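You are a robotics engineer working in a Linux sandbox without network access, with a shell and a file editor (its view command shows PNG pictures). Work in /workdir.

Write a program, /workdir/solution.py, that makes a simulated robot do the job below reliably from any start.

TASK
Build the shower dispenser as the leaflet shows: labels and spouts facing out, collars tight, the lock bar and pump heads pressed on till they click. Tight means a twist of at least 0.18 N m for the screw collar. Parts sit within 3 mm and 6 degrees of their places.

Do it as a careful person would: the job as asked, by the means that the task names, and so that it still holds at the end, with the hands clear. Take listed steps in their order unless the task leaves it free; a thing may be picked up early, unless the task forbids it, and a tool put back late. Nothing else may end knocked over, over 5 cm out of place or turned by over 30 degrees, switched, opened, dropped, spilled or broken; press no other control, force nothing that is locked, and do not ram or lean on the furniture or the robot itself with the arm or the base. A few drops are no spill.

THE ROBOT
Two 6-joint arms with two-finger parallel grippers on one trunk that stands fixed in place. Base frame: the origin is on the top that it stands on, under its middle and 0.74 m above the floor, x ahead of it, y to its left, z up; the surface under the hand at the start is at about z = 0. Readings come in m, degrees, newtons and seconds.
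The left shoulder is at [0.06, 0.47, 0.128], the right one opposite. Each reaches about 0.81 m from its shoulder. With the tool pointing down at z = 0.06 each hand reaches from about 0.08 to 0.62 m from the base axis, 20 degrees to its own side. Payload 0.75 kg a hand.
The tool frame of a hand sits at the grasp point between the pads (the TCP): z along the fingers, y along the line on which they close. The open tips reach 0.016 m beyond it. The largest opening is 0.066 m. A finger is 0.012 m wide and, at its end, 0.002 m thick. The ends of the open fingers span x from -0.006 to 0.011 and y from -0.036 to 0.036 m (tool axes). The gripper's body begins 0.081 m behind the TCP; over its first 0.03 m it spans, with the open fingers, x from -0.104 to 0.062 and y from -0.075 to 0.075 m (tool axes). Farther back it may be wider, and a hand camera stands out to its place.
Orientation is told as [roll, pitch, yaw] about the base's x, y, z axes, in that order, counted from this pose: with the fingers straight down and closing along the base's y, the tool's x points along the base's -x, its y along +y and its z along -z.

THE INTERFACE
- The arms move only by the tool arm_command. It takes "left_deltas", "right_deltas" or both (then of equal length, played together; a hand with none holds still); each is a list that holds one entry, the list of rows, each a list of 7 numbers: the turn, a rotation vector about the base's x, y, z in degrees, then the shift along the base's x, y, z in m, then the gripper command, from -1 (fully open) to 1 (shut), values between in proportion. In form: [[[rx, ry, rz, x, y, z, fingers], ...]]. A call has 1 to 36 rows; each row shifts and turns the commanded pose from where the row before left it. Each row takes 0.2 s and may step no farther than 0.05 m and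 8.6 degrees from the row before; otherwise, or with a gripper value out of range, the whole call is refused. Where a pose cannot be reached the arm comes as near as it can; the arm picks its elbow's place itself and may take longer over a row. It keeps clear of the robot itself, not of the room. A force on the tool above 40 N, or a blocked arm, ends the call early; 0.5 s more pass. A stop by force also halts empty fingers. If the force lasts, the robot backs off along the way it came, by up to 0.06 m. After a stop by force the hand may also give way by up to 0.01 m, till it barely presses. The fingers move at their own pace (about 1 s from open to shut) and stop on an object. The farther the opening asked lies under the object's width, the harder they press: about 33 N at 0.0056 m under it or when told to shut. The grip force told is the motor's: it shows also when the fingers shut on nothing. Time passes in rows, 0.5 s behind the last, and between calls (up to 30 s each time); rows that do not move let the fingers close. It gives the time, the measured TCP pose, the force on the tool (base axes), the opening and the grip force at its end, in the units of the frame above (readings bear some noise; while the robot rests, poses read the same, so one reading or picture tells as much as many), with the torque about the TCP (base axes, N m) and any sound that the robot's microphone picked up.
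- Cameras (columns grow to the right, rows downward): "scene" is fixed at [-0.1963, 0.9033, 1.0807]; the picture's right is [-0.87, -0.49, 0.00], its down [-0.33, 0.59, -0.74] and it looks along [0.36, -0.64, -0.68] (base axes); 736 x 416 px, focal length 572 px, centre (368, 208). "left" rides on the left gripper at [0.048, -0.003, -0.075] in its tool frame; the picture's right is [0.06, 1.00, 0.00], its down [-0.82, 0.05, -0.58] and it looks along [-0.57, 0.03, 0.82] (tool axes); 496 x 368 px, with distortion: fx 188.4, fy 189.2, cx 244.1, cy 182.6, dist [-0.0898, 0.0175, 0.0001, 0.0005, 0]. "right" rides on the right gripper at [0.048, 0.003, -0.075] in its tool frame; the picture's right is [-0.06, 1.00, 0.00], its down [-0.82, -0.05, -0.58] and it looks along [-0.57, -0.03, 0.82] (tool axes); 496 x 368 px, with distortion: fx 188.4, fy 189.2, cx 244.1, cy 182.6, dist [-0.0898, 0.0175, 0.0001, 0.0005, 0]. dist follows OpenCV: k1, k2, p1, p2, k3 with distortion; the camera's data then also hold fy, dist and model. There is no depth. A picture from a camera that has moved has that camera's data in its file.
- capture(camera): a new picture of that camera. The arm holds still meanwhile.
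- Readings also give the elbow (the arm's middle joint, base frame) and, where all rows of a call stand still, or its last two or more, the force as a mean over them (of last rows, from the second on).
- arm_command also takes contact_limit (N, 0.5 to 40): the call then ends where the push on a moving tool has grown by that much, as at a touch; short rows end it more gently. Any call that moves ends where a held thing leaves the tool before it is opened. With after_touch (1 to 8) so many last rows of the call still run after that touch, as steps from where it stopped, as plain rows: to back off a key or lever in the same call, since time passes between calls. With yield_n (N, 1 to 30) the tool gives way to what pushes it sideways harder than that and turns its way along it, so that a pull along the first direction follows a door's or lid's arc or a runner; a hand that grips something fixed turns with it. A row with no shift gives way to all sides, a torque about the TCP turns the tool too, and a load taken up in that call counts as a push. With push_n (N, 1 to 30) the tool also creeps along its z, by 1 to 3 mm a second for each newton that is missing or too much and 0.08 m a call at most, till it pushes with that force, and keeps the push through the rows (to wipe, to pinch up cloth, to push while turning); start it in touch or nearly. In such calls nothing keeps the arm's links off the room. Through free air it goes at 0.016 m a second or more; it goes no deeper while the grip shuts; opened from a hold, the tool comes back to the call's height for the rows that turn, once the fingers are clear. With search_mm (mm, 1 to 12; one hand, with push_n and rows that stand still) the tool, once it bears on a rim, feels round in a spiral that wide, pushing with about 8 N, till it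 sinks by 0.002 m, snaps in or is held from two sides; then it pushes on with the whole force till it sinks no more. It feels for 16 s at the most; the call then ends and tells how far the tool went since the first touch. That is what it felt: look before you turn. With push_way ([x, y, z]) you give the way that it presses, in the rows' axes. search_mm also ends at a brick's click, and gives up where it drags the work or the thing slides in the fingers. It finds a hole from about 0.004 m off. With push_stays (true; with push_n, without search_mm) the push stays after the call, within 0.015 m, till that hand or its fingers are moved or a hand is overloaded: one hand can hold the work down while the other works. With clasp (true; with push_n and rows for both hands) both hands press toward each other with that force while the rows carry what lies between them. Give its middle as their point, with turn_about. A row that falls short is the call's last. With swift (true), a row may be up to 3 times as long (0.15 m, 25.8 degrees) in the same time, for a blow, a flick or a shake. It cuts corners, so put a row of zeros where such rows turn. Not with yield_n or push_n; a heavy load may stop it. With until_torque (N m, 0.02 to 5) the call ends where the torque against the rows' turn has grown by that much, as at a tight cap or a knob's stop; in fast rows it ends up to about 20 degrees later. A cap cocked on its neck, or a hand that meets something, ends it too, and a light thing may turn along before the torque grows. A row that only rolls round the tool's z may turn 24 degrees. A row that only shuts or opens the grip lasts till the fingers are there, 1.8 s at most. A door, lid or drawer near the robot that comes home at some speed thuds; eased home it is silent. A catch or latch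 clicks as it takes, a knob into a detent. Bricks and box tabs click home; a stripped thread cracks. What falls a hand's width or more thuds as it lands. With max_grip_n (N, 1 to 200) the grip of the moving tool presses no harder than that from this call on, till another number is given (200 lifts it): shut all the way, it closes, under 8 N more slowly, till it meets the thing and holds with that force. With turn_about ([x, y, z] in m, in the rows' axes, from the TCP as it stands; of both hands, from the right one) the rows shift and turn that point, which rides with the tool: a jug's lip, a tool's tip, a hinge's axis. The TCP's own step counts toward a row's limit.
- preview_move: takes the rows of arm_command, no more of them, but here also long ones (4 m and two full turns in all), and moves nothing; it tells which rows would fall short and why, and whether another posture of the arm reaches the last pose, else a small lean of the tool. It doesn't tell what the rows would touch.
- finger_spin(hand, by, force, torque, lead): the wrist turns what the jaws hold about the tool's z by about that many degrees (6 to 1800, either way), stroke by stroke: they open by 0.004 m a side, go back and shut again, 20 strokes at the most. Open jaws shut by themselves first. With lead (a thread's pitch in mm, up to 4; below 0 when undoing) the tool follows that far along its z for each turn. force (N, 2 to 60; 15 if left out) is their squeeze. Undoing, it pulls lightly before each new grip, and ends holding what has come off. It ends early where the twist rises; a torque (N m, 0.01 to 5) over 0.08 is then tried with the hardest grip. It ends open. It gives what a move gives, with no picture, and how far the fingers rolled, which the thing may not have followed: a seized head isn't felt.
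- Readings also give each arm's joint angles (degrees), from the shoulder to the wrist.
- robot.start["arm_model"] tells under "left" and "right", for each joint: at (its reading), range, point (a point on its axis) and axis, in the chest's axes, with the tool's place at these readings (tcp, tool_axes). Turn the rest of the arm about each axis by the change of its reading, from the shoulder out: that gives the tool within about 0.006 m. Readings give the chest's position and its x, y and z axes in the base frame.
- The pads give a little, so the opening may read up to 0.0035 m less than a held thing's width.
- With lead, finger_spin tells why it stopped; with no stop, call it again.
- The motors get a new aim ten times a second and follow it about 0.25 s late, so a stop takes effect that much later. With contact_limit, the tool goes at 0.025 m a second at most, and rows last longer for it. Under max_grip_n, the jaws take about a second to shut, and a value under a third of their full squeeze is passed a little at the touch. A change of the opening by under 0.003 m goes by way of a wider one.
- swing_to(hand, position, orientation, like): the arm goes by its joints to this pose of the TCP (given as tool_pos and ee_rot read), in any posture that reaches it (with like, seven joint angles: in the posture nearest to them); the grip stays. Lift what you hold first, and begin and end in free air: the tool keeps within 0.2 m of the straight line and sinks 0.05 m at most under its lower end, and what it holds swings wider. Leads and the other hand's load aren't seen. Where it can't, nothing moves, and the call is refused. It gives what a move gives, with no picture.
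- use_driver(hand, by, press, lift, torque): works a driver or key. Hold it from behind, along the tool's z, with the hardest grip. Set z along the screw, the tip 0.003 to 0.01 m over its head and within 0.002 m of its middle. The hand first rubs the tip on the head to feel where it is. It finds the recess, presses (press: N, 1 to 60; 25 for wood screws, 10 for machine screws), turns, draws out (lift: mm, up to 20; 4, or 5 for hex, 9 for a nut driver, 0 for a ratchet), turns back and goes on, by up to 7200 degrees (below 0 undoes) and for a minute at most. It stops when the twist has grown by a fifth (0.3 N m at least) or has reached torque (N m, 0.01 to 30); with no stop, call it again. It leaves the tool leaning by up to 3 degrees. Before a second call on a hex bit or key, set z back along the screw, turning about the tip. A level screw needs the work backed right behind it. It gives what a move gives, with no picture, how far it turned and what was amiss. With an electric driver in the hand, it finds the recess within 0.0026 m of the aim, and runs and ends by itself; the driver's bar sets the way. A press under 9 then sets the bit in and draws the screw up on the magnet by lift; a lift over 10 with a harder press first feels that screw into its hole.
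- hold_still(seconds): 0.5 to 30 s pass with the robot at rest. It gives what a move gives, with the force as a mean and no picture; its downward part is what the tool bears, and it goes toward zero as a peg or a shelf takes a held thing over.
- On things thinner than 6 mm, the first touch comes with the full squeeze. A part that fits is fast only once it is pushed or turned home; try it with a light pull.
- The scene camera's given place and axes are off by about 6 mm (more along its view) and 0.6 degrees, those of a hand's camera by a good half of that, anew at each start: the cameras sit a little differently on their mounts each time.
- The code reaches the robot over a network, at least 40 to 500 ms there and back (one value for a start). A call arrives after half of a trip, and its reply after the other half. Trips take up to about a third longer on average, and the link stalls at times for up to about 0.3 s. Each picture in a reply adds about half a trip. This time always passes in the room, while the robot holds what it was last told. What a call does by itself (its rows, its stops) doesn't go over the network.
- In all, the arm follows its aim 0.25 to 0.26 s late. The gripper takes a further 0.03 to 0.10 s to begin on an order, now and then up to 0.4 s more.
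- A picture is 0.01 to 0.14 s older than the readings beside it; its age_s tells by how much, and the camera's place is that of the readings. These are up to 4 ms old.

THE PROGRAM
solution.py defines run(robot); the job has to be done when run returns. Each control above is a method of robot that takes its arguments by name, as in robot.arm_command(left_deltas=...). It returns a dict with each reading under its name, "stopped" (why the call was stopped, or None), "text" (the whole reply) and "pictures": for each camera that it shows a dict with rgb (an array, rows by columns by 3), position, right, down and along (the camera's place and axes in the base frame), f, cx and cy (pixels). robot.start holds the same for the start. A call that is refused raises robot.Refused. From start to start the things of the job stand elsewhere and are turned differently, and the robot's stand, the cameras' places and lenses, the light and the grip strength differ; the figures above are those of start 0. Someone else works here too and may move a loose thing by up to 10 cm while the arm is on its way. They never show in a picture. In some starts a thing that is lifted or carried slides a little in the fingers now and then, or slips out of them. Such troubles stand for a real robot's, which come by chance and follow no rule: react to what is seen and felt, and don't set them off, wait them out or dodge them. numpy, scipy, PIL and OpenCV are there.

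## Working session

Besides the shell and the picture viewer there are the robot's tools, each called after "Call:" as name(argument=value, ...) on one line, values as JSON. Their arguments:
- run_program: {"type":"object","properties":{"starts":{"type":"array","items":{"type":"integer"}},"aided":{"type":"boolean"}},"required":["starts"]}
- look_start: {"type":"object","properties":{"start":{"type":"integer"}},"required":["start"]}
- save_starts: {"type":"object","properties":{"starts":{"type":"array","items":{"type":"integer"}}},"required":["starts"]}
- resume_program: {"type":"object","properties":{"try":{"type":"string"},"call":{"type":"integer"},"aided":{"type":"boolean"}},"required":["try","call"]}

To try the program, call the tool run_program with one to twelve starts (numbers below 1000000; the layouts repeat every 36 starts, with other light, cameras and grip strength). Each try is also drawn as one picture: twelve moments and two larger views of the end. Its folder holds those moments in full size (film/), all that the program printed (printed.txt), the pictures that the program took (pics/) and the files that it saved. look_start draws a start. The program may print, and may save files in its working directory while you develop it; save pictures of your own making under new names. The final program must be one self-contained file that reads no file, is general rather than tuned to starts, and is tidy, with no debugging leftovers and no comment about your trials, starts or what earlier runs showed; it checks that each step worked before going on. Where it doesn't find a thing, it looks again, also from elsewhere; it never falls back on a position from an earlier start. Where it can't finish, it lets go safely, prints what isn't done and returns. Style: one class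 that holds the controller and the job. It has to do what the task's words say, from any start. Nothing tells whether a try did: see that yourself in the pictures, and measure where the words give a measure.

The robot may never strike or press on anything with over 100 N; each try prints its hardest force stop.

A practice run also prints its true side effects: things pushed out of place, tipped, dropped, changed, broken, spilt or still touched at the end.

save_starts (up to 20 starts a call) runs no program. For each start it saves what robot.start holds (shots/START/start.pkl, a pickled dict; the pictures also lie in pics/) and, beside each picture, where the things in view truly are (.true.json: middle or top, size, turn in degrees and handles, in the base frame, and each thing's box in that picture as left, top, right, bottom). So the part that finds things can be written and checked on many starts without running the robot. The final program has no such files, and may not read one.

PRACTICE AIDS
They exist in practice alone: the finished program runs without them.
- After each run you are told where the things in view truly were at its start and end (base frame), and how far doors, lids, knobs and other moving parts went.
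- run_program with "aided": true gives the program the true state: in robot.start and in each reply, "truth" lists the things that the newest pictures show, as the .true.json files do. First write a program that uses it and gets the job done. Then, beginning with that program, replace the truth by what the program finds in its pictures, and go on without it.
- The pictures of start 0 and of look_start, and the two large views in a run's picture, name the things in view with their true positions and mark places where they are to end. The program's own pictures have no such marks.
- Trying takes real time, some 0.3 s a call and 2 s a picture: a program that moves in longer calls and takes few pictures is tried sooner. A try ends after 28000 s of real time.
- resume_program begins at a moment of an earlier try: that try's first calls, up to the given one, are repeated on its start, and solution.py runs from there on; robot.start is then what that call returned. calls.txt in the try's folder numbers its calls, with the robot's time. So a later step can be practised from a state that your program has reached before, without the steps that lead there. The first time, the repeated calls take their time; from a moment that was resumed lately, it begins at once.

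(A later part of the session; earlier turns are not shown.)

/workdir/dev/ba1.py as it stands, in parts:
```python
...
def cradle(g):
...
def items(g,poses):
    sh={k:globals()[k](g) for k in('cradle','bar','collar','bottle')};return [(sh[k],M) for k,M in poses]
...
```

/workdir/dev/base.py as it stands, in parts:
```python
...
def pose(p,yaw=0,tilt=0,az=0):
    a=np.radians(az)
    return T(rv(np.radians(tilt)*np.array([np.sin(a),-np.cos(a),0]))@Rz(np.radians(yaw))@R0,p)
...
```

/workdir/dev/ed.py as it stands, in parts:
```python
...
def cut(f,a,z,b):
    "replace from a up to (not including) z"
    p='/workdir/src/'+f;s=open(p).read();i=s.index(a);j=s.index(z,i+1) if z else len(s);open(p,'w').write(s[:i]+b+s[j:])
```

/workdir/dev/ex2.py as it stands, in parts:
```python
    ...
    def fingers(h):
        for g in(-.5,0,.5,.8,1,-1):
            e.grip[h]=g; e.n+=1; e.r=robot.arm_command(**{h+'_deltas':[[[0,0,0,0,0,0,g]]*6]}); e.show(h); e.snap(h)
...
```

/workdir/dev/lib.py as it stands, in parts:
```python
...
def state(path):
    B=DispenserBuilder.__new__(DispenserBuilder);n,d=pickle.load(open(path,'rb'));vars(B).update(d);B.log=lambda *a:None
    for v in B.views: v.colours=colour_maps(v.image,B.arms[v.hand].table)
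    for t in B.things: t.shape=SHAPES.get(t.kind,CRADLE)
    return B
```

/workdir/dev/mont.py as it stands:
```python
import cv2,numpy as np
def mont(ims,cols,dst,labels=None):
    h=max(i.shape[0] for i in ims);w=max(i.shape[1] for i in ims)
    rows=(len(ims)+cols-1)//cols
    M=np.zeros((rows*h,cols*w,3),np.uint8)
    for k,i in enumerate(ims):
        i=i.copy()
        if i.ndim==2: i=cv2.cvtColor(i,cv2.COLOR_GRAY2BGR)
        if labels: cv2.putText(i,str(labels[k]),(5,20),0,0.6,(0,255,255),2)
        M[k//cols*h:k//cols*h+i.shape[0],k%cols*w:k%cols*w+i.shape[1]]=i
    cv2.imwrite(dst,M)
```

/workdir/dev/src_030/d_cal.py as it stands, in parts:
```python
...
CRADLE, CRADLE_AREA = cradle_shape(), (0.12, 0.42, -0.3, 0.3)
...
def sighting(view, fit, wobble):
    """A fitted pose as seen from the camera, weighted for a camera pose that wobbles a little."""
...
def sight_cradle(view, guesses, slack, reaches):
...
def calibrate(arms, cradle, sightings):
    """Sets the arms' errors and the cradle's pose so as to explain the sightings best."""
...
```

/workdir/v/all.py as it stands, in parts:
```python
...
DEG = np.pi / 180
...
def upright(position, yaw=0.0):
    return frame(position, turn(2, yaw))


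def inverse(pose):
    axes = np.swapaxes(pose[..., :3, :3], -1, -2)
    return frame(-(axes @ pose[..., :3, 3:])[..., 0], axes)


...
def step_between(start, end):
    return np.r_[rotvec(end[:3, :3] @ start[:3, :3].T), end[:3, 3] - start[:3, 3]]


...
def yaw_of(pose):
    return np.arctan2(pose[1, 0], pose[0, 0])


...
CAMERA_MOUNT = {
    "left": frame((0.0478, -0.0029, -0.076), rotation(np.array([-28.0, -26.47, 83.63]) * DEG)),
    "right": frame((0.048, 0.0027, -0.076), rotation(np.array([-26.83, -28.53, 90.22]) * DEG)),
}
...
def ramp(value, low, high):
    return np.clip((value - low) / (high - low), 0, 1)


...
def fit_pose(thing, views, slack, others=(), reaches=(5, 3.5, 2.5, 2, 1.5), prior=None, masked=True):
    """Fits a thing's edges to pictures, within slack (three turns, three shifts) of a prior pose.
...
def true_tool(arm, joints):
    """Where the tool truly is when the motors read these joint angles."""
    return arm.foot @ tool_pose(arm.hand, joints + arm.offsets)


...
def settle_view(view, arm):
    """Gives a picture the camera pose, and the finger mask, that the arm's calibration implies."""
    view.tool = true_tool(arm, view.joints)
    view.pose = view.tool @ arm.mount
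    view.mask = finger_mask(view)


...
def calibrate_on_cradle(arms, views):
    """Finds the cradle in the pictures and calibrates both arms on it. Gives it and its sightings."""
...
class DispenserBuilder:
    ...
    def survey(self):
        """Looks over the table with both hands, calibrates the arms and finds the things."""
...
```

```bash
cd /workdir; cat src/d_cal.py src/e_find.py; cat dev/u.py dev/dbg.py
```

```text
# ------------------------------------------------------------- calibration
# The readings come from the motors, so each joint is off by a small angle; the arm's foot and
# its camera sit a little off too. All this is found from pictures of the fingers and the cradle.

ERROR_SPREAD = np.r_[np.array([1.2, 1.0, 1.2, 3.0, 2.0, 2.0]) * DEG, [0.4 * DEG] * 3, [0.005] * 3,
                     0.3 * DEG, 0.3 * DEG, 0.01 * DEG, 0.003, 0.003, 0.001]
CRADLE, CRADLE_AREA = cradle_shape(), (0.12, 0.42, -0.3, 0.3)


def set_errors(arm, errors):
    """errors: six joint offsets, then a step of the camera, then a step of the arm's foot."""
    shoulder = frame(SHOULDER[arm.hand])
    arm.offsets = errors[:6]
    arm.mount = CAMERA_MOUNT[arm.hand] @ nudged(np.eye(4), errors[6:12])
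    arm.foot = nudged(shoulder, errors[12:]) @ inverse(shoulder)


def true_tool(arm, joints):
    """Where the tool truly is when the motors read these joint angles."""
    return arm.foot @ tool_pose(arm.hand, joints + arm.offsets)


def motor_joints(arm, pose):
    """What the motors read when the tool truly is at this pose."""
    return joints_for(arm.hand, inverse(arm.foot) @ pose) - arm.offsets


def settle_view(view, arm):
    """Gives a picture the camera pose, and the finger mask, that the arm's calibration implies."""
    view.tool = true_tool(arm, view.joints)
    view.pose = view.tool @ arm.mount
    view.mask = finger_mask(view)


def sighting(view, fit, wobble):
    """A fitted pose as seen from the camera, weighted for a camera pose that wobbles a little."""
    lever = np.eye(6)
    lever[3:, :3] = np.cross(np.eye(3), fit.pose[:3, 3] - view.pose[:3, 3]).T
    spread = fit.spread + lever @ np.diag(np.repeat(wobble, 3) ** 2) @ lever.T
    back = np.kron(np.eye(2), fit.pose[:3, :3])
    return Record(view=view, seen=inverse(view.pose) @ fit.pose, worth=fit.seen * fit.match ** 4,
                  weight=np.linalg.inv(np.linalg.cholesky(back.T @ spread @ back)))


def sight_fingers(views):
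    """Where the open fingers are, seen from their camera; the median picture drops the background."""
    view = Record(**{**vars(views[0]), "image": np.median([one.image for one in views], 0)})
    fingers = finger_shape(np.mean([one.opening for one in views]))
    across = np.linspace(-0.009, 0.009, 19)
    poses = shifted(view.tool, lattice(across, across, 2 * across) @ view.pose[:3, :3].T)
    light = log_colours(view.image).mean(2)
    inside, outside = (read_map(light, project(view, carry(poses, fingers.edges[:, :3] + k * fingers.edges[:, 6:9])))
                       for k in (-0.001, 0.001))
    best = poses[np.minimum(outside - inside, 0.5).mean(1).argmax()]
    fit = fit_pose(Record(shape=fingers, pose=best), [view], [0.5 * DEG] * 3 + [0.01] * 3, masked=False)
    return sighting(view, fit, (0.05 * DEG, 0.0002)) if fit.match > 0.7 else None


def sight_cradle(view, guesses, slack, reaches):
    fits = [fit_pose(Record(shape=CRADLE, pose=pose), [view], slack, reaches=reaches) for pose in guesses]
    fits = [fit for fit in fits if fit.seen > 80 and fit.match > 0.55]
    if not fits:
        return None
    fit = max(fits, key=lambda one: one.match)
    fit.pose = fit.pose @ upright((0, 0, 0), np.pi * (fit.pose[0, 0] < 0))
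    return sighting(view, fit, (0.07 * DEG, 0.0003))


def calibrate(arms, cradle, sightings):
    """Sets the arms' errors and the cradle's pose so as to explain the sightings best."""
    groups = [(arm, [one for one in sightings if one.view.hand == arm.hand]) for arm in arms.values()]
    ordered = [one for arm, own in groups for one in [arm.fingers] + own]
    weights = np.array([one.weight for one in ordered])

    def misfits(values):
        cradle.pose = upright((*values[:2], 0), values[2])
        errors = []
        for (arm, own), part in zip(groups, values[3:].reshape(2, -1)):
            set_errors(arm, part)
            errors.append(arm.mount @ arm.fingers.seen[None])
            if own:
                tools = true_tool(arm, np.array([one.view.joints for one in own]))
                errors.append(inverse(cradle.pose) @ tools @ arm.mount @ np.array([one.seen for one in own]))
        errors = np.concatenate(errors)
        return (weights @ np.c_[rotvec(errors[:, :3, :3]), errors[:, :3, 3]][..., None])[..., 0]

    spread = np.r_[10, 10, 10, ERROR_SPREAD, ERROR_SPREAD]
    values = np.r_[cradle.pose[:2, 3], yaw_of(cradle.pose), np.zeros(2 * len(ERROR_SPREAD))]
    for scale in (1e3, 30, 10, 5, 4, 4):
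        misfit = misfits(values)
        trust = np.repeat(1 / (1 + (misfit ** 2).sum(1) / scale ** 2), 6)
        slope = np.array([(misfits(values + 1e-6 * one) - misfit).ravel() / 1e-6 for one in np.eye(len(values))])
        values -= np.linalg.solve(slope * trust @ slope.T + np.diag(spread ** -2.0),
                                  slope * trust @ misfit.ravel() + values / spread ** 2)
    for one, misfit in zip(ordered, misfits(values)):
        one.misfit = np.linalg.norm(misfit)


def calibrate_on_cradle(arms, views):
    """Finds the cradle in the pictures and calibrates both arms on it. Gives it and its sightings."""
    sightings = []
    for view in views:
        guesses = [one.pose for one in search(CRADLE, [view], [view.mask], CRADLE_AREA, 3) if one.score > 0.3]
        sightings.append(sight_cradle(view, guesses, [4 * DEG] * 3 + [0.015] * 3, (9, 7, 5, 4, 3, 2, 2, 1.5)))
    sightings = sorted(filter(None, sightings), key=lambda one: -one.worth)
    if not sightings:
        return None, []
    cradle = Record(kind="cradle", shape=CRADLE, pose=sightings[0].view.pose @ sightings[0].seen)
    sightings = [one for one in sightings if apart(one.view.pose @ one.seen, cradle.pose) < 0.05]
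    calibrate(arms, cradle, sightings)
    for view in views:
        settle_view(view, arms[view.hand])
    sightings = list(filter(None, (sight_cradle(view, [cradle.pose], [1.5 * DEG] * 3 + [0.005] * 3, (4, 3, 2, 1.5, 1.5))
                                   for view in views)))
    calibrate(arms, cradle, sightings)
    for view in views:
        settle_view(view, arms[view.hand])
    return cradle, [one for one in sightings if one.misfit < 6]


# ----------------------------------------------------------------- finding

COLOURS = {"orange": "orange", "white": "pale", "green": "green"}
SHAPES = {"leaflet": leaflet_shape(), "rack": rack_shape(), "pump": pump_shape(), "rest": rest_shape(),
          **{name: bottle_shape(colour) for name, colour in COLOURS.items()},
          "bar": bar_shape(), "collar": collar_shape(), "head": head_shape(), "capped": pump_shape(True)}
TABLE = (-0.06, 0.66, -0.74, 0.74)
AREAS = {"leaflet": (0.45, 0.8, -0.5, 0.5)}
GOOD_MATCH = 0.55
FIRM_HOLD = [0.7 * DEG, 1 * DEG, 1.5 * DEG, 0.001, 0.0006, 0.001]
LOOSE_HOLD = [1 * DEG, 4 * DEG, 2 * DEG, 0.003, 0.0007, 0.003]
# While less than a share of a held thing's edges fits, try it swung, twisted and sunk by so much.
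SLIDES = [(0.9, np.r_[lattice([0], [0], [-0.003, 0.003, 0.006, 0.009]), lattice([0], np.array([-18, -12, -6, 6, 12, 18]) * DEG, [0])]),
          (0.8, lattice(np.arange(-24, 25, 4) * DEG, [0], [0, 0.004, 0.008])),
          (GOOD_MATCH, lattice(np.arange(-50, 51, 5) * DEG, np.array([-10, 0, 10]) * DEG, [-0.004, 0, 0.005]))]
# Weights for the log colours that put a label about 1 above its bottle's bare side.
LABEL_TINT = {"orange": (-5, 5, 0), "white": (-6, 16, -10), "green": (4.5, -4.5, 0)}


def on_table(shift, yaw=12 * DEG, lean=0.05 * DEG, height=0.0005):
    """Slack for a thing that stands on something level."""
    return np.array([lean, lean, yaw, shift, shift, height])


def facing(views, pose, limit=0.5, most=8):
    """The pictures that show a place from nearest."""
    def distance(view):
        return np.linalg.norm(view.pose[:3, 3] - pose[:3, 3]) + 0.1 * read_map(view.mask, project(view, pose[:3, 3]))
    return sorted((view for view in views if distance(view) < limit
                   and (np.abs(project(view, pose[:3, 3]) - view.centre) < view.centre + 60).all()), key=distance)[:most]


def trial_poses(kind, pose, seated):
    """Where to begin fitting a thing that a search put at this pose, or that may sit, well or badly, in a seat there."""
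    if seated:
        return [raised(pose, height) for height in (0, -0.005, 0.005, 0.01, 0.015)]
    if kind == "bar":
        return [pose @ frame(z * UP, turn(1, roll * DEG)) for z, roll in ((0, 0), (0.013, 0), (0.007, 15), (0.007, -15))]
    step, twist = SHAPES[kind].cell, 0.6 * SHAPES[kind].period / SHAPES[kind].yaws
    return [nudged(pose, np.array([0, 0, yaw * twist, x * step, y * step, 0])) for yaw, x, y in (
        (0, 0, 0), (0, 1, 0), (0, -1, 0), (0, 0, 1), (0, 0, -1), (1, 0.6, 0.6), (-1, -0.6, 0.6), (1, -0.6, -0.6), (-1, 0.6, -0.6))]


def fit_thing(kind, pose, views, known, seat=None):
    """The best fit of a thing's edges near a pose."""
    seated = seat is not None and seat.kind != "rack"
    slack = on_table(0.008, 6 * DEG, 6 * DEG, 0.006) if kind == "bar" else on_table(2 * SHAPES[kind].cell)
    slack = on_table(0.003, 12 * DEG, 4 * DEG, 0.003) if seated else slack
    views, best = facing(views, pose, 0.65 if kind == "leaflet" else 0.5), None
    for start in trial_poses(kind, pose, seated):
        fit = fit_pose(Record(shape=SHAPES[kind], pose=start), views, slack, known, (7, 5, 3.5, 2.5, 2, 1.5))
        if best is None or fit.match > best.match:
            best = fit
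        if best.match > 0.75:
            break
    return Record(kind=kind, shape=SHAPES[kind], **vars(best))


def convincing(thing):
    return thing.match > GOOD_MATCH and thing.seen > 0.4 * len(thing.shape.edges)


def coverage(view, points, things):
    """How well (0 to 1) a picture shows each point."""
    eye = view.pose[:3, 3]
    return (ramp(np.linalg.norm(points - eye, axis=1), 0.5, 0.3) * (1 - read_map(view.mask, project(view, points)))
            * ~hidden_by(gather(things), eye, points))


def find(kind, views, known, wanted):
    """Up to so many things of a kind that the pictures show, other than the known things."""
    masks, found = [cover_mask(view, known) for view in views], []
    for guess in search(SHAPES[kind], views, masks, AREAS.get(kind, TABLE), wanted + 3):
        if len(found) < wanted and guess.score > 0.25 and all(apart(guess.pose, one.pose) > 0.024 for one in found):
            thing = fit_thing(kind, guess.pose, views, known)
            if convincing(thing) and all(apart(thing.pose, one.pose) > 0.02 for one in found):
                found.append(thing)
    return found


def aim_spout(view, pose):
    """A head's pose, turned to where the picture is most alike on both sides of its shiny spout's axis."""
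    poses = pose @ upright((0, 0, 0), np.arange(-7, 7.1, 0.25) * DEG)
    axes = carry(poses, between((-0.017, 0, 0.018), (-0.035, 0, 0.018), 12))
    across = unit(np.cross(axes[:, -1:] - axes[:, :1], view.pose[:3, 3] - axes))
    pixels = project(view, axes[:, :, None] + across[:, :, None] * np.linspace(-0.004, 0.004, 31)[:, None])
    profiles = cv2.remap(view.image.astype(np.float32), pixels.reshape(len(poses), -1, 2).astype(np.float32), None, cv2.INTER_CUBIC)
    slopes = np.diff(profiles.reshape(*pixels.shape[:3], 3), axis=2)
    return poses[(slopes * slopes[:, :, ::-1]).sum((1, 2, 3)).argmin()]


def label_marks(bottle):
    """For each face of a bottle, points on its label, below it and above it."""
    across = np.linspace(-0.013, 0.013, 7)
    faces = bottle.pose @ upright((0, 0, 0), np.arange(4) * np.pi / 2)
    return [[carry(face, lattice([-0.0255], across, heights))
             for heights in (np.linspace(0.066, 0.104, 8), [0.045, 0.052], [0.115, 0.118])] for face in faces], faces


def label_scores(bottle, views, known):
    """For each face of a bottle, how like a label it looks (0 to 1), or NaN where no picture tells."""
    blockers, scores = gather(known), np.full(4, np.nan)
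    for k, (marks, face) in enumerate(zip(*label_marks(bottle))):
        points, values = np.vstack(marks), []
        for view in views:
            sight = view.pose[:3, 3] - marks[0].mean(0)
            size = -sight @ face[:3, 0] / (sight @ sight)
            if (size > 0.6 and read_map(view.mask, project(view, points)).mean() < 0.1
                    and hidden_by(blockers, view.pose[:3, 3], points).mean() < 0.1):
                tint = log_colours(view.image) @ LABEL_TINT[bottle.kind]
                on, below, above = (np.median(read_map(tint, project(view, one))) for one in marks)
                values.append((ramp(on - (below + above) / 2, 0, 1), size ** 2))
        if values:
            scores[k] = np.average([value for value, _ in values], weights=[weight for _, weight in values])
    return scores


def label_face(scores):
    """The face that bears the label, if the scores settle it."""
    if (scores > 0.65).sum() == 1 and (scores > 0.5).sum() == 1:
        return int(np.nanargmax(scores))
    if (scores < 0.35).sum() == 3 and not (scores < 0.35).all():
        return int(np.argmin(scores < 0.35))
    return None
from sh import *
def at(run,n):
    B=state(f'/workdir/runs/{run}/survey.state');v=loadview(run,n);arm=B.arms[v.hand]
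    B.things=v.things;arm.joints=v.joints;arm.opening=v.opening;arm.hold=v.hold
    arm.held=next((t for t in v.things if t.held),None)
    for t in B.things: t.seat=next((o for o in B.things if o.kind==t.seat and apart(o.pose,t.pose)<.13),None) if t.seat else None
    B.cradle=B.every('cradle')[0]
    return B,arm,v
import resource,sys,pickle,time,os,traceback
np.set_printoptions(suppress=True,linewidth=200,precision=1)
class Proxy:
    def __init__(s,robot): s.robot=robot;s.start=robot.start;s.Refused=robot.Refused;s.n=0;s.truth=robot.start.get('truth') or [];s.out=lambda *a:None
    def __getattr__(s,name):
        def call(**k):
            try: r=getattr(s.robot,name)(**k)
            except s.Refused as e: s.out('  # REFUSED',name,str(e)[:200]);raise
            s.n+=1;s.last=r
            if name=='capture' and r.get('truth'): s.truth=r['truth']
            if name!='capture':
                odd={a:(b.split('; the commanded')[0] if isinstance(b,str) else b) for a,b in r.items() if b and not a.startswith(('stopped in','left','right','chest','clock','text','truth','pictures','stops so far'))}
                if odd: s.out('  #',name,odd)
            return r
        return call
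def fmt(x):
    if isinstance(x,(float,np.floating)): return '%.1f'%(x*1e3) if abs(x)<.2 else '%.1f'%x
    if isinstance(x,tuple): return '('+' '.join(map(fmt,x))+')'
    return str(x)
def gs(g): return 'l%.0f y%.0f z%.1f'%(np.arcsin(-g.tool[2,0])/DEG,yaw_of(g.tool)/DEG+180,carry(g.tool,PINCH)[2]*1e3)
TN={'orange':'orange','white':'white','green':'green','pump':'dip tube','collar':'collar','head':'head','bar':'lock bar'}
class Dev(DispenserBuilder):
    depth=0;nf=0
    def __init__(s,robot):
        s.file=open('log.txt','w');p=Proxy(robot);p.out=s.log;s.last_view=None;super().__init__(p)
    def log(s,tag,*a):
        s.file.write(f'{s.robot.n} {tag} '+' '.join(map(fmt,a))+'\n');s.file.flush()
    def truth(s,t,pose=None):
        p=(t.pose if pose is None else pose)[:3,3];c=[x for x in s.robot.truth if TN.get(t.kind,'?') in x['name']]
        if not c: return ''
        x=min(c,key=lambda x:np.linalg.norm(np.array(x['centre'])[:2]-p[:2]));return 'T %s y%.0f t%.0f z%s'%(x['centre'],x['yaw'],x['tilt'],x['foot_top_z'][0])
    def logfit(s,tag,t,before,f):
        d=step_between(before,f.pose);s.log(tag,t.kind,'m%.2f/%d'%(f.match,f.seen),d[:3]/DEG,d[3:]*1e3,s.truth(t,f.pose),f.pose[2,3]+1e-9 if f.pose[2,3]<.2 else '')
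    def sight(s,t,view,*a):
        s.depth+=1;f=super().sight(t,view,*a);s.depth-=1
        if not s.depth: s.logfit('sight/'+sys._getframe(1).f_code.co_name,t,t.pose,f);s.last_view.fits.append(Record(kind=t.kind,pose=f.pose));s.keep()
        return f
    def sight_held(s,arm,view):
        before=view.tool@arm.hold;f=super().sight_held(arm,view);s.logfit('held',arm.held,before,f);view.fits.append(Record(kind=arm.held.kind,pose=f.pose));s.keep();return f
    def aim(s,arm,aims,**k):
        q,l=arm.joints.copy(),arm.lead.copy();r=super().aim(arm,aims,**k)
        with open('aims.pkl','ab') as f: pickle.dump((s.robot.n,arm.hand,sys._getframe(1).f_code.co_name,sys._getframe(2).f_code.co_name,q,l,aims[-1],arm.joints.copy(),arm.force.copy()),f)
        return r
    def picture(s,arm):
        v=s.last_view=super().picture(arm);v.fits=[];v.n=s.robot.n;v.table=arm.table;v.hold=getattr(arm,'hold',None);v.truth=s.robot.truth
        v.things=[Record(kind=t.kind,pose=t.pose.copy(),held=t is arm.held,seat=getattr(t.seat,'kind',None)) for t in s.things]
        if s.things: s.keep()
        return v
    def keep(s):
        v=s.last_view;d=Record(**{k:x for k,x in vars(v).items() if k not in('colours','image','mask')});d.png=cv2.imencode('.png',v.image.astype(np.uint8))[1];pickle.dump(d,open('v%04d.view'%v.n,'wb'))
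    def lower(s,arm,pose,point=PINCH,*a,**k):
        m=s.miss(arm,pose,point);r=super().lower(arm,pose,point,*a,**k);s.log('lower',m,s.miss(arm,pose,point),arm.force);return r
    def press(s,arm,F):
        p=s.tool(arm);super().press(arm,F);s.log('press',F,step_between(p,s.tool(arm))[3:]*1e3,arm.force)
    def roll(s,arm,angle,*a,**k):
        p,q=s.tool(arm),arm.joints[5];r=super().roll(arm,angle,*a,**k);s.log('roll',round(angle/DEG),round((arm.joints[5]-q)/DEG),step_between(p,s.tool(arm))[3:]*1e3,arm.force,'tq %.2f'%s.reading[arm.hand+'_torque'][2],'lead %.1f'%(arm.lead[5]/DEG));return r
    def feel_in(s,arm,target,points,play):
        n=s.robot.n;m=s.miss(arm,target,points);r=super().feel_in(arm,target,points,play);s.log('feel',arm.held.kind,r,s.robot.n-n,m,(np.reshape(carry(s.tool(arm),points)-carry(target,points),(-1,3)).mean(0)@turn(2,yaw_of(s.tool(arm))))*1e3);return r
    def shut_fingers(s,arm,*a):
        super().shut_fingers(arm,*a);s.log('shut',arm.opening,str(s.reading[arm.hand+'_grip_force']))
    def plan_move(s,t,goal,seat):
        m=super().plan_move(t,goal,seat);s.log('MOVE',t.kind,m.arm.hand,'%.1f'%m.cost,gs(m.take),gs(m.leave),'' if m.goal is goal else 'RELAY %s'%(m.goal[:3,3]*1e3),'t',round(s.reading['clock']));return m
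    def add(s,t,seat=None):
        super().add(t,seat);s.log('add',t.kind,t.pose[:3,3]*1e3,round(yaw_of(t.pose)/DEG),round(lean_of(t.pose)/DEG),'m%.2f/%d'%(getattr(t,'match',1),getattr(t,'seen',0)),s.truth(t))
    def look_at(s,*a,**k):
        s.log('look_at',sys._getframe(1).f_code.co_name);return super().look_at(*a,**k)
    def insist(s,step,*a):
        def traced():
            try: step()
            except Setback as e:
                s.log('SETBACK',e,s.reading['clock']);s.nf+='not found' in str(e)
                if s.nf>=2 or s.reading['clock']>2400: s.save('end');raise RuntimeError('dev abort')
                raise
        return super().insist(traced,*a)
    def survey(s):
        super().survey();s.save('survey')
    def save(s,name):
        d={k:v for k,v in vars(s).items() if k not in('robot','file','reading','last_view')}
        keep=[(v,v.image,v.colours) for v in s.views+[a.lens for a in s.arms.values()]]
        for v,im,_ in keep: v.image=im.astype(np.uint8);v.colours=None
        pickle.dump((s.robot.n,d),open(name+'.state','wb'))
        for v,im,c in keep: v.image=im;v.colours=c
        s.log('saved',name,'t',round(s.reading['clock']),'cpu',round(time.process_time()),'MB',resource.getrusage(0).ru_maxrss//1024)
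def run(robot):
    B=Dev(robot);B.build();B.save('end');B.robot.capture(camera='scene')
    for t in B.robot.truth: B.log('END',t['name'],t['centre'],str(t['yaw']),str(t['tilt']),t['foot_top_z'])
```

```bash
cd /workdir/dev; cat sh.py lib.py | head -80; cat > q1.py <<'E'
from u import *
np.set_printoptions(suppress=True,linewidth=200,precision=2)
for run in ('032_start33','031_start33'):
    try: B=state(f'/workdir/runs/{run}/survey.state')
    except Exception as e: print(run,e);continue
    for h,a in B.arms.items(): print(run,h,a.offsets/DEG,step_between(CAMERA_MOUNT[h],a.mount)*np.r_[[1/DEG]*3,[1e3]*3],step_between(np.eye(4),a.foot)*np.r_[[1/DEG]*3,[1e3]*3],a.table, getattr(a.fingers,'misfit',None))
    print(B.cradle.pose[:3,3],yaw_of(B.cradle.pose)/DEG)
E
python3 q1.py; head -30 ../runs/032_start33/log.txt; head -24 ../runs/031_start33/log.txt
```

```text
from lib import *
def loadview(run,n):
    v=pickle.load(open(glob.glob(f'/workdir/runs/{run}/v{int(n):04d}.view')[0] if not str(n).endswith('view') else n,'rb'));v.image=cv2.imdecode(v.png,1);v.mask=finger_mask(v)
    for t in v.fits+v.things: t.shape=SHAPES.get(t.kind,CRADLE)
    return v
if __name__=='__main__':
    box=(125,30,375,240);ims=[];lab=[];run=sys.argv[1];s=2
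    for a in sys.argv[2:]:
        if a=='full': box=(0,0,496,300);s=1.25;continue
        if '_' in a: run=a;continue
        v=loadview(run,a);ims.append(draw(v,v.fits,s,box,.7,others=v.fits));lab.append(a)
    mont(ims,min(3,len(ims)),'/workdir/v/a.png',lab)
import os;os.environ["OMP_NUM_THREADS"]=os.environ["OPENBLAS_NUM_THREADS"]="1"
import sys,pickle,glob,time,json
sys.path.insert(0,'/workdir/dev')
open('/workdir/v/all.py','w').write(SRC:=''.join(open(f).read() for f in sorted(glob.glob(os.environ.get('SRC','/workdir/src')+'/[a-z]_*.py'))));exec(compile(SRC,'/workdir/v/all.py','exec'),globals())
from mont import mont
np.set_printoptions(suppress=True,linewidth=220,precision=2)
def mkview(pic,hand,opening,table=None):
    u,_,v=np.linalg.svd(np.c_[pic['right'],pic['down'],pic['along']]);C=frame(pic['position'],u@v)
    w=Record(hand=hand,image=pic['rgb'],pose=C,tool=C@inverse(CAMERA_MOUNT[hand]),opening=opening,dist=np.array(pic['dist']),focal=np.array([pic['f'],pic['fy']]),centre=np.array([pic['cx'],pic['cy']]))
    w.joints=joints_for(hand,w.tool);w.mask=finger_mask(w)
    if table is not None: w.colours=colour_maps(w.image,table)
    return w
def draw(v,things,s=2,box=None,gamma=.8,mask=False,others=None):
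    x0,y0,x1,y1=box or (0,0,496,368)
    im=(255*(v.image[...,::-1]/255.)**gamma)
    if mask: im[v.mask>0]=im[v.mask>0]*.7+(0,60,0)
    im=cv2.resize(im[y0:y1,x0:x1].astype(np.uint8),None,fx=s,fy=s,interpolation=cv2.INTER_CUBIC)
    S=gather(things if others is None else others)
    for t in things:
        P=edge_points(t.shape.edges,t.pose,v.pose[:3,3])[0];P=P[~hidden_by(S,v.pose[:3,3],P)]
        for u in project(v,P):
            if abs(u).max()<2000: cv2.circle(im,tuple((((u-(x0,y0)+.5)*s-.5)*16).astype(int)),14,(0,0,255),-1,16,4)
    return im
def state(path):
    B=DispenserBuilder.__new__(DispenserBuilder);n,d=pickle.load(open(path,'rb'));vars(B).update(d);B.log=lambda *a:None
    for v in B.views: v.colours=colour_maps(v.image,B.arms[v.hand].table)
    for t in B.things: t.shape=SHAPES.get(t.kind,CRADLE)
    return B
032_start33 left [-1.39 -0.09  0.26  3.1   0.03  5.17] [-0.25  0.01  0.23 -1.17  3.67 -1.47] [ 0.08  0.06 -0.   -0.37  0.06 -0.62] [4.84 4.96 4.99] 0.7365380748498321
032_start33 right [ 0.77  0.28 -0.55 -2.26  1.56  0.94] [-0.26 -0.18 -0.2  -0.84  1.6   5.11] [-0.3  -1.05  0.    2.6  -0.56 -4.44] [4.85 4.95 4.96] 1.4937775872365535
[0.3 0.  0. ] -0.21127880313136643
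031_start33 left [-0.97 -0.07  0.21  3.11  0.05  5.21] [-0.22  0.03  0.23 -1.25  3.66 -1.37] [ 0.04  0.06 -0.   -0.15 -1.53 -0.44] [4.84 4.96 4.99] 0.5541358557868474
031_start33 right [ 0.93  0.22  0.2  -2.73 -0.32  0.74] [-0.17 -0.15 -0.23 -0.71  1.45  4.63] [-0.07 -0.15  0.    0.35  1.45 -0.81] [4.85 4.95 4.96] 0.69420715842706
[0.3 0.  0. ] 0.16531406177252522
60 add cradle [296.2   0.8   0. ] 0 0 m1.00/0 
60 add leaflet [649.  -36.3  -0. ] 2 0 m0.67/273 
60 add orange [451.  -54.6  -0.3] -39 0 m0.56/477 T [0.454, -0.054, 0.071] y-39 t0 z0.0
60 add white [132.  348.3   0.2] 12 0 m0.86/206 T [0.134, 0.347, 0.071] y-167 t0 z0.0
60 add bar [293.4 502.5   1. ] 82 0 m0.97/366 T [0.295, 0.502, 0.003] y-8 t0 z0.0
60 add rest [238.2 423.3  -0.2] 180 0 m0.88/276 
60 add collar [385.9  42.7   0. ] 0 0 m0.70/511 T [0.428, -0.415, 0.009] y114 t0 z0.0
60 add collar [189.5  57.6   0.3] 0 0 m0.72/465 T [0.428, -0.415, 0.009] y114 t0 z0.0
60 saved survey t 116 cpu 84 MB 365
60 look_at seek
62 look_at seek
65 look_at seek
68 look_at seek
71 look_at seek
74 look_at seek
77 look_at seek
80 look_at seek
83 look_at seek
85 look_at seek
88 look_at seek
90 look_at seek
92 look_at seek
96 look_at seek
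102 look_at seek
106 look_at seek
109 SETBACK the rack was not found 379.5
112 look_at seek
115 look_at seek
117 look_at seek
119 look_at seek
60 add cradle [299.7   0.8   0. ] 0 0 m1.00/0 
60 add leaflet [651.  -33.7   0.5] 2 0 m0.82/297 
60 add rack [ 395.5 -289.3    0.3] 0 0 m0.83/302 
60 add pump [ 395.8 -349.2  136.2] 0 0 m0.85/495 T [0.395, -0.35, 0.094] y-90 t0 z0.011
60 add pump [ 395.7 -289.1  136.4] 0 0 m0.83/401 T [0.395, -0.29, 0.094] y-90 t0 z0.011
60 add pump [ 395.6 -229.1  136.4] 0 0 m0.77/507 T [0.395, -0.23, 0.094] y-90 t0 z0.011
60 add orange [454.4 -52.8   0.6] -38 0 m0.83/494 T [0.454, -0.054, 0.071] y-39 t0 z0.0
60 add green [149.6 -35.4   0.6] -43 0 m0.82/460 T [0.15, -0.036, 0.071] y-134 t0 z0.0
60 add white [133.3 347.4   0.3] 13 0 m0.83/208 T [0.134, 0.347, 0.071] y-167 t0 z0.0
60 add bar [293.7 502.6   0.6] 82 0 m0.97/377 T [0.295, 0.502, 0.003] y-8 t0 z0.0
60 add rest [238.7 423.   -0.4] -180 0 m0.86/277 
60 add collar [389.2  43.2  -0.2] 0 0 m0.98/520 T [0.428, -0.415, 0.009] y114 t0 z0.0
60 add collar [192.6  56.8   0.1] 0 0 m0.98/489 T [0.428, -0.415, 0.009] y114 t0 z0.0
60 add collar [ 429.  -414.1   -0. ] 0 0 m0.94/163 T [0.428, -0.415, 0.009] y114 t0 z0.0
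60 add head [ 192.  -102.8    0.1] 162 0 m0.81/499 T [0.203, -0.107, 0.011] y72 t0 z0.0
60 add head [ 246.2 -456.     0.4] 17 0 m0.88/294 T [0.233, -0.46, 0.011] y-72 t0 z0.0
60 add head [ 357.2 -479.6   -0.2] 142 0 m0.94/212 T [0.366, -0.487, 0.011] y52 t0 z0.0
60 saved survey t 116 cpu 61 MB 375
60 MOVE orange right 1.1 l20 y45 z134.5 l20 y45 z134.5  t 116
63 sight/reach_for orange m0.88/70 [ 0.   0.  -0.7] [-0.4  0.  -0.4] T [0.454, -0.054, 0.071] y-39 t0 z0.0 0.1
65 sight/reach_for orange m0.85/66 [0.  0.  0.1] [-0.1 -0.3  0.2] T [0.454, -0.054, 0.071] y-39 t0 z0.0 0.3
68 lower (1.7 9.0) (0.2 -0.6) [9.8 8.2 1.2]
69 shut 25.2 32.9
71 held orange m0.83/55 [-0.2  0.1  0. ] [-0.1 -1.2 -0.1] T [0.455, -0.054, 0.097] y-38 t0 z0.026 26.3
```

```bash
cd /workdir/dev; cat > q2.py <<'E'
from u import *
import copy
np.set_printoptions(suppress=True,linewidth=200,precision=2)
def fresh(run):
    B=state(f'/workdir/runs/{run}/survey.state')
    for a in B.arms.values():
        a.offsets=np.zeros(6);a.foot=np.eye(4);a.mount=inverse(a.fingers.seen)
    for v in B.views: settle_view(v,B.arms[v.hand])
    return B
if __name__=='__main__':
  import types
  orig=calibrate
  def cal(arms,cradle,sightings):
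    orig(arms,cradle,sightings)
    print('pass')
    for o in sightings:
        k=[i for i,v in enumerate(B.views) if v is o.view][0]
        p=true_tool(arms[o.view.hand],o.view.joints)@arms[o.view.hand].mount@o.seen
        print('  ',k,o.view.hand,'worth %.0f misfit %.1f'%(o.worth,o.misfit),step_between(cradle.pose,p)*np.r_[[1/DEG]*3,[1e3]*3])
    for h,a in arms.items(): print(h,a.offsets/DEG,step_between(np.eye(4),a.foot)*np.r_[[1/DEG]*3,[1e3]*3])
  calibrate_on_cradle.__globals__['calibrate']=cal
  for run in sys.argv[1:]:
    B=fresh(run);print(run);calibrate_on_cradle(B.arms,B.views)
E
python3 q2.py 032_start33 031_start33
```

```text
032_start33
pass
   9 left worth 234 misfit 0.8 [-0.07 -0.05  0.01  0.2  -0.1  -0.37]
   20 right worth 233 misfit 22.2 [-0.98  1.44  0.03 -2.48 -9.67  4.7 ]
   6 left worth 232 misfit 1.4 [ 0.01 -0.01  0.07 -0.12  0.2   0.59]
   3 left worth 225 misfit 1.0 [ 0.04  0.12 -0.1  -0.31  0.09  0.04]
   5 left worth 222 misfit 0.9 [-0.16 -0.01 -0.05  0.26 -0.18 -0.42]
   1 left worth 182 misfit 1.4 [ 0.3   0.1  -0.02  0.16  0.21 -0.29]
   23 right worth 41 misfit 28.5 [ -0.84  -3.41   0.01  -2.27 -10.39   6.38]
   17 right worth 41 misfit 21.1 [-2.53  2.94 -0.13 -3.44  3.31  1.46]
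   19 right worth 40 misfit 4.4 [-0.52 -0.04 -0.15  0.04  1.84  1.39]
   16 right worth 36 misfit 23.6 [-1.39 -1.05 -2.93 -3.93 -8.91  2.59]
   15 right worth 33 misfit 24.8 [ 0.81  3.73  3.23  0.26  5.8  -1.5 ]
   2 left worth 32 misfit 11.2 [ 0.18 -1.33  1.77 -1.15  0.09 -0.67]
   18 right worth 20 misfit 20.2 [ -4.49   1.5   -1.01   4.05   7.16 -18.25]
   4 left worth 13 misfit 7.8 [-0.45 -0.15 -2.85  5.77 -1.51 -1.66]
left [-1.86  0.02  0.41  3.12 -0.08  5.02] [-0.12  0.06 -0.   -0.57 -0.3   1.12]
right [ 0.68 -0.05 -0.73 -1.79  2.48  1.12] [-0.11 -0.16  0.    0.8  -0.2  -1.49]
pass
   0 left worth 162 misfit 0.8 [ 0.02  0.14 -0.02 -0.44  0.82  0.79]
   1 left worth 198 misfit 1.1 [ 0.26 -0.07  0.02  0.03  0.31 -0.16]
   2 left worth 212 misfit 1.2 [ 0.13  0.09 -0.05 -0.09 -0.13 -0.73]
   3 left worth 231 misfit 0.8 [ 0.01  0.06 -0.08 -0.08  0.13 -0.03]
   4 left worth 110 misfit 1.2 [-0.23 -0.    0.   -0.12 -0.8  -0.63]
   5 left worth 227 misfit 0.8 [-0.09 -0.01 -0.01  0.22 -0.11 -0.46]
   6 left worth 217 misfit 1.6 [ 0.05 -0.06  0.09 -0.04  0.22  0.76]
   7 left worth 125 misfit 1.6 [-0.2  -0.13  0.06  0.35  0.73  1.48]
   8 left worth 107 misfit 1.7 [-0.42 -0.46 -0.42 -1.02  0.08  1.28]
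   9 left worth 236 misfit 0.7 [ 0.02 -0.07  0.03  0.23  0.06 -0.25]
   14 right worth 53 misfit 3.3 [-0.24  0.06 -0.14  0.7  -8.38  1.2 ]
   15 right worth 173 misfit 3.8 [-0.38  0.47 -0.22 -1.09 -2.95  2.75]
   16 right worth 151 misfit 7.5 [-0.59  0.3  -0.11 -0.45 -5.1  -0.83]
   17 right worth 36 misfit 2.4 [-0.22  0.52 -0.08 -0.66 -0.23  1.39]
   18 right worth 15 misfit 4.8 [ 0.69  0.46 -0.29 -1.08 -2.21  1.05]
   19 right worth 39 misfit 8.4 [ 0.63 -0.61 -0.07  1.01  5.61 -0.02]
   20 right worth 55 misfit 4.3 [-0.61 -0.46  0.11 -0.72 -0.07  0.7 ]
   21 right worth 36 misfit 2.9 [ 0.74  0.44  0.17 -0.7   0.11  2.63]
   23 right worth 27 misfit 2.7 [-0.42 -0.12  0.15  0.57 -0.29  0.5 ]
left [-1.39 -0.09  0.26  3.1   0.03  5.17] [ 0.08  0.06 -0.   -0.37  0.06 -0.62]
right [ 0.77  0.28 -0.55 -2.26  1.56  0.94] [-0.3  -1.05  0.    2.6  -0.56 -4.44]
031_start33
pass
   9 left worth 248 misfit 0.9 [-0.13 -0.04 -0.    0.07 -0.07 -0.31]
   6 left worth 235 misfit 1.1 [ 0.03  0.01  0.05 -0.15  0.23  0.47]
   23 right worth 235 misfit 1.1 [ 0.07  0.05  0.04 -0.16 -0.27  0.29]
   5 left worth 229 misfit 0.6 [-0.09  0.02 -0.04  0.12 -0.14 -0.28]
   16 right worth 229 misfit 1.1 [ 0.17 -0.01  0.01 -0.31  0.17  0.32]
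   3 left worth 226 misfit 0.8 [ 0.01  0.07 -0.08 -0.05 -0.05 -0.01]
   1 left worth 151 misfit 1.9 [ 0.55  0.17 -0.02  0.14  0.28 -0.77]
   18 right worth 102 misfit 2.0 [ 0.39 -0.12 -0.23  0.27  0.61 -1.37]
   20 right worth 80 misfit 14.4 [-2.76 -0.6   0.34  0.05  0.48  0.61]
   17 right worth 75 misfit 8.0 [-2.1   0.28 -0.13  0.07  0.04 -1.81]
   19 right worth 71 misfit 9.0 [ 0.98 -2.46 -0.31  0.96 -0.03  0.94]
   2 left worth 41 misfit 18.1 [ 0.38 -1.45  2.1  -1.42  0.48  0.14]
   14 right worth 30 misfit 12.5 [ -4.34   2.64   1.55  -0.5   10.02 -15.1 ]
   15 right worth 25 misfit 24.4 [ -2.09   1.99   3.32   3.53  13.09 -21.06]
   4 left worth 14 misfit 8.3 [-0.22 -0.28 -3.06  6.15 -0.53 -0.55]
left [-0.99  0.08  0.25  3.11 -0.02  5.06] [-0.1   0.03 -0.   -0.11 -1.    0.93]
right [ 0.89  0.38  0.18 -2.64 -0.44  0.48] [ 0.07 -0.23  0.    0.55  0.92  0.38]
pass
   0 left worth 183 misfit 1.6 [ 0.34 -0.07 -0.06 -0.22  3.15  2.1 ]
   1 left worth 186 misfit 1.3 [ 0.27  0.02  0.01 -0.26  0.17 -0.7 ]
   2 left worth 198 misfit 0.8 [ 0.13  0.04 -0.03 -0.1   0.02 -0.43]
   3 left worth 234 misfit 0.9 [-0.01  0.04 -0.07  0.19 -0.07 -0.03]
   4 left worth 100 misfit 1.1 [-0.12 -0.07  0.08 -0.23 -0.55 -0.78]
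   5 left worth 227 misfit 0.8 [-0.06  0.04 -0.01  0.18 -0.16 -0.3 ]
   6 left worth 232 misfit 1.2 [ 0.05 -0.03  0.06 -0.14  0.18  0.55]
   7 left worth 120 misfit 1.9 [-0.22 -0.13  0.05  0.3   0.95  1.82]
   8 left worth 104 misfit 1.5 [-0.4  -0.37 -0.37 -0.79 -0.05  1.39]
   9 left worth 247 misfit 0.8 [-0.09 -0.02  0.01  0.07  0.04 -0.25]
   14 right worth 185 misfit 0.9 [-0.23  0.05 -0.04 -0.02 -1.2   0.57]
   15 right worth 163 misfit 0.9 [-0.09  0.15  0.01 -0.32  0.26 -0.58]
   16 right worth 230 misfit 0.7 [-0.01  0.03 -0.01  0.14  0.34 -0.37]
   17 right worth 217 misfit 0.6 [-0.03  0.    0.01  0.19  0.01 -0.18]
   18 right worth 105 misfit 1.1 [ 0.09  0.05 -0.06  0.02  0.44 -0.97]
   19 right worth 232 misfit 0.7 [ 0.14 -0.04  0.04  0.08  0.19 -0.21]
   20 right worth 212 misfit 0.9 [ 0.04 -0.05 -0.03 -0.08 -0.04  0.34]
   21 right worth 115 misfit 1.3 [ 0.1  -0.16  0.05 -0.15 -0.69  0.93]
   22 right worth 66 misfit 1.1 [ 0.3  -0.21  0.47 -1.01  0.14  1.28]
   23 right worth 232 misfit 0.5 [-0.03  0.05  0.01 -0.24 -0.06  0.05]
left [-0.97 -0.07  0.21  3.11  0.05  5.21] [ 0.04  0.06 -0.   -0.15 -1.53 -0.44]
right [ 0.93  0.22  0.2  -2.73 -0.32  0.74] [-0.07 -0.15  0.    0.35  1.45 -0.81]
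```

```bash
cd /workdir; sed -n 95,208p src/c_vis.py; ls runs/*/survey.state | wc -l; ls runs/*/survey.state | sed 's/runs\///;s/\/survey.state//' | tr '\n' ' '
```

```text
    sight = eye - points
    sight -= along * (sight * along).sum(1, keepdims=True)
    span = np.linalg.norm(sight, axis=1, keepdims=True) + 1e-9
    sideways = np.cross(along, sight / span) * np.sign(radius)
    sine = np.minimum(np.abs(radius) / span, 0.99)
    points = points + np.abs(radius) * (sideways * np.sqrt(1 - sine ** 2) + sight / span * sine)
    return points, along, np.where(radius != 0, sideways, outward)


def trace_edges(view, points, along, outward, contrast, reach):
    """Looks across each edge for the picture's own edge: its offset in pixels, normal and weight."""
    pixels = project(view, points)
    tangent = unit(project(view, points + along * 1e-4) - pixels)
    normal = tangent[:, ::-1] * (-1, 1)
    normal *= np.where(((project(view, points + outward * 1e-4) - pixels) * normal).sum(1) < 0, -1, 1)[:, None]
    steps = np.arange(-2 * int(reach + 2), 2 * int(reach + 2) + 1) * 0.5
    grid = (pixels[:, None, None] + steps[:, None, None] * normal[:, None, None]
            + np.array([-1.0, 0, 1])[:, None] * tangent[:, None, None]).reshape(len(pixels), -1, 2)
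    profile = cv2.remap(view.image.astype(np.float32), grid.astype(np.float32), None, cv2.INTER_CUBIC,
                        borderMode=cv2.BORDER_REPLICATE)
    profile = profile.reshape(len(pixels), len(steps), 3, 3).mean(2)
    slope = (profile[:, 3:] + profile[:, 2:-1] - profile[:, 1:-2] - profile[:, :-3]) / 2
    steps = steps[1:-2] + 0.25
    grey = slope.mean(2)
    strength = np.hypot(np.where(contrast[:, None] == 0, grey, np.maximum(-contrast[:, None] * grey, 0)),
                        2 * np.linalg.norm(slope - grey[..., None], axis=2))
    peak = (strength[:, 1:-1] >= strength[:, :-2]) & (strength[:, 1:-1] > strength[:, 2:])
    merit = peak * np.sqrt(strength[:, 1:-1]) * np.exp(-0.5 * (steps[1:-1] / (0.6 * reach)) ** 2)
    row, best = np.arange(len(pixels)), merit.argmax(1) + 1
    before, at, after = strength[row, best - 1], strength[row, best], strength[row, best + 1]
    offset = steps[best] + 0.25 * (before - after) / np.minimum(before - 2 * at + after, -1e-6)
    weight = ramp(at, 2, 10) * (np.abs(offset) < reach) * (merit.max(1) > 0)
    return np.clip(offset, -reach, reach), normal, weight


def fit_pose(thing, views, slack, others=(), reaches=(5, 3.5, 2.5, 2, 1.5), prior=None, masked=True):
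    """Fits a thing's edges to pictures, within slack (three turns, three shifts) of a prior pose.

    Gives the pose, its covariance, the number of edge samples in view, the share that fit (match) and how
    many more fit than not (proof). For these two, samples that crowd together in a picture count as one.
    """
    edges, pose = thing.shape.edges, thing.pose
    prior = pose if prior is None else prior
    stiffness = np.diag(1 / np.asarray(slack, float) ** 2) if np.ndim(slack) == 1 else np.linalg.inv(slack)
    blockers = gather(others)
    in_view = []
    for view in views:
        points = edge_points(edges, pose, view.pose[:3, 3])[0]
        pixels = project(view, points)
        free = read_map(view.mask, pixels) == 0 if masked else (pixels[:, 1] > 4) & (pixels[:, 1] < len(view.mask) - 4)
        if free.any():
            free[free] = ~hidden_by(blockers, view.pose[:3, 3], points[free])
        in_view.append(np.flatnonzero(free))
    seen = tried = matched = 0
    information = stiffness
    for reach in reaches:
        information, pull = stiffness.copy(), stiffness @ step_between(pose, prior)
        own = gather([Record(shape=thing.shape, pose=pose)])
        seen = tried = matched = 0
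        for view, chosen in zip(views, in_view):
            if len(chosen) < 4:
                continue
            points, along, outward = edge_points(edges[chosen], pose, view.pose[:3, 3])
            keep = ~hidden_by(own, view.pose[:3, 3], points)
            if not keep.any():
                continue
            points = points[keep]
            offset, normal, weight = trace_edges(view, points, along[keep], outward[keep], edges[chosen[keep], 10], reach)
            pixels = project(view, points)
            gain = ((project(view, points + 1e-5 * np.eye(3)[:, None]) - pixels) * normal).sum(-1).T / 1e-5
            slope = np.c_[np.cross(points - pose[:3, 3], gain), gain]
            trust = weight / (1 + (offset / (0.3 * reach)) ** 2)
            information += slope.T @ (slope * trust[:, None])
            pull += slope.T @ (trust * offset)
            shares = 1 / ramp(cdist(pixels, pixels), 6, 0).sum(1)
            seen, tried = seen + len(points), tried + shares.sum()
            matched += shares @ (np.minimum(3 * weight, 1) * (np.abs(offset) < 0.8))
        pose = nudged(pose, np.linalg.solve(information, pull))
    return Record(pose=pose, spread=np.linalg.inv(information), seen=seen, match=matched / max(tried, 1), proof=2 * matched - tried)


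def colour_score(views, masks, probes, poses):
    """For each pose, how well the pictures' colours agree with a shape's probes (-1 to 1)."""
    total, weights = np.zeros(len(poses)), np.full(len(poses), 0.3)
    for view, mask in zip(views, masks):
        middle = project(view, poses[:, :3, 3])
        near = np.flatnonzero((np.abs(middle - view.centre) < view.centre + 60).all(1))
        agree, count = np.zeros(len(near)), np.zeros(len(near))
        for points, colour, weight in probes:
            pixels = project(view, carry(poses[near], points))
            free = 1 - read_map(mask, pixels)
            value = read_map(view.colours[colour.removeprefix("not ")], pixels)
            agree += weight * (free * (value / 127.5 - 1)).mean(1) * (-1 if colour.startswith("not ") else 1)
            count += weight * free.mean(1)
        whole = sum(weight for _, _, weight in probes)
        weight = (count / whole) ** 2 * np.minimum(0.3 / np.linalg.norm(poses[near, :3, 3] - view.pose[:3, 3], axis=1), 1.5) ** 2
        total[near] += weight * agree / np.maximum(count, 1e-6)
        weights[near] += weight
    return total / weights


def search(model, views, masks, area, count, height=0.0):
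    """The best-looking poses for a shape within area (x from, x to, y from, y to), with their scores."""
    cells = lattice(np.arange(area[0], area[1], model.cell), np.arange(area[2], area[3], model.cell), [height])
    for probes, most in (([(points[:1], *rest) for points, *rest in model.core], 6000), (model.core, model.places)):
        merit = colour_score(views, masks, probes, frame(cells))
        cells = cells[np.argsort(-merit)[:min(most, (merit > -0.1).sum())]]
    poses = upright(cells[:, None], between(-model.period / 2, model.period / 2, model.yaws)).reshape(-1, 4, 4)
    scores = colour_score(views, masks, model.probes, poses)
    best = []
    while len(best) < count and scores.max(initial=0) > 0.1:
        best.append(Record(pose=poses[scores.argmax()], score=scores.max()))
        scores[np.linalg.norm(poses[:, :2, 3] - best[-1].pose[:2, 3], axis=1) < 0.02] = 0
    return best
67
012_start3 013_start3 016_start11 016_start13 016_start3 021_start11 021_start13 021_start3 022_start11 022_start13 022_start3 023_start0 023_start11 023_start2 023_start22 023_start4 023_start5 023_start6 023_start7 025_start1 025_start10 025_start12 025_start3 025_start5 025_start7 025_start8 025_start9 027_start10 027_start12 027_start14 027_start15 027_start16 027_start17 027_start18 027_start7 028_start10 028_start12 028_start15 028_start18 028_start19 028_start20 028_start23 028_start29 030_start20 030_start21 030_start23 030_start24 030_start25 030_start26 030_start27 030_start28 031_start21 031_start23 031_start30 031_start31 031_start32 031_start33 031_start34 031_start35 032_start21 032_start23 032_start30 032_start31 032_start32 032_start33 032_start34 032_start35 
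```

```bash
cd /workdir/dev; cp -r ../src src_032; cat > e.py <<'E'
from ed import *
cut('d_cal.py','def sight_cradle(','def calibrate(arms','''def sight_cradle(view, guesses, slack, reaches):
    """Where the cradle is, seen from a picture's camera: the best fit near some guesses, trusted as far as it matches."""
    fits = [fit_pose(Record(shape=CRADLE, pose=pose), [view], slack, reaches=reaches) for pose in guesses]
    fits = [fit for fit in fits if fit.seen > 80 and fit.match > 0.55]
    if not fits:
        return None
    fit = max(fits, key=lambda one: one.match)
    fit.pose = fit.pose @ upright((0, 0, 0), np.pi * (fit.pose[0, 0] < 0))
    fit.spread *= 1 + 200 * ramp(fit.match, SHARP_MATCH, 0.6) ** 2
    return sighting(view, fit, (0.07 * DEG, 0.0003))


''')
E
cat ed.py; cat > q3.py <<'E'
from q2 import *
for run in sys.argv[1:]:
    B=state(f'/workdir/runs/{run}/survey.state');t=time.time();out=[]
    for v in B.views:
        f=fit_pose(Record(shape=CRADLE,pose=B.cradle.pose),[v],[1.5*DEG]*3+[.005]*3,reaches=(4,3,2,1.5,1.5))
        if f.seen>80: out.append(v.hand[0]+'%d'%(f.match*100))
    print(run,' '.join(out))
E
python3 q3.py 031_start33 032_start33 032_start21 032_start35 030_start20 030_start24 028_start10 028_start19 027_start14 027_start16 025_start1 025_start8 025_start9 023_start2 023_start4
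```

```text
def rep(f,a,b,n=1):
    p='/workdir/src/'+f;s=open(p).read();assert s.count(a)>=1 and (n==0 or s.count(a)==n),(f,a,s.count(a));open(p,'w').write(s.replace(a,b))
def cut(f,a,z,b):
    "replace from a up to (not including) z"
    p='/workdir/src/'+f;s=open(p).read();i=s.index(a);j=s.index(z,i+1) if z else len(s);open(p,'w').write(s[:i]+b+s[j:])
031_start33 l92 l92 l92 l99 l96 l97 l98 l97 l96 l99 r92 r90 r96 r99 r96 r98 r96 r96 r93 r97
032_start33 l89 l94 l94 l98 l99 l97 l96 l98 l96 l98 r81 r90 r96 r63 r59 r59 r70 r73 r55
032_start21 l89 l92 l96 l92 l93 l94 l97 l94 l97 l95 r91 r90 r94 r95 r94 r86 r95 r94 r95
032_start35 l84 l88 l96 l98 l94 l97 l93 l95 l95 l99 r90 r92 r98 r96 r96 r95 r97 r95 r98 r98
030_start20 l87 l87 l97 l99 l98 l97 l95 l95 l98 r92 r91 r97 r98 r95 r98 r97 r96 r97 r97
030_start24 l84 l80 l92 l95 l98 l94 l92 l94 l96 l95 r85 r80 r87 r92 r97 r96 r92 r91 r96
028_start10 l77 l82 l94 l97 l96 l95 l96 l95 l96 l95 r88 r87 r93 r98 r95 r97 r92 r94 r91 r98
028_start19 l86 l92 l97 l94 l96 l89 l95 l95 l95 r91 r90 r96 r97 r98 r94 r96 r98 r97
027_start14 l85 l83 l92 l97 l98 l95 l94 l97 l96 r89 r90 r91 r97 r97 r99 r92 r95 r98 r99
027_start16 l86 l88 l92 l93 l94 l97 l96 l91 l89 l97 l91 r87 r91 r98 r98 r94 r97 r96 r96 r94 r98
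025_start1 l84 l89 l96 l96 l96 l97 l95 l98 r83 r84 r92 r99 r97 r92 r92 r96 r98
025_start8 l77 l89 l94 l95 l96 l88 l92 l94 l96 r91 r96 r93 r99 r97 r96 r97 r97 r96
025_start9 l65 l80 l89 l89 l95 l96 l94 l96 r87 r86 r96 r98 r98 r93 r93 r99 r97
023_start2 l87 l95 l96 l94 l95 l93 l96 l92 l96 r97 r93 r97 r96 r96 r98 r96 r97 r99
023_start4 l64 l73 l85 l89 l86 l93 l91 l93 r87 r94 r96 r98 r93 r97 r95 r96 r93
```

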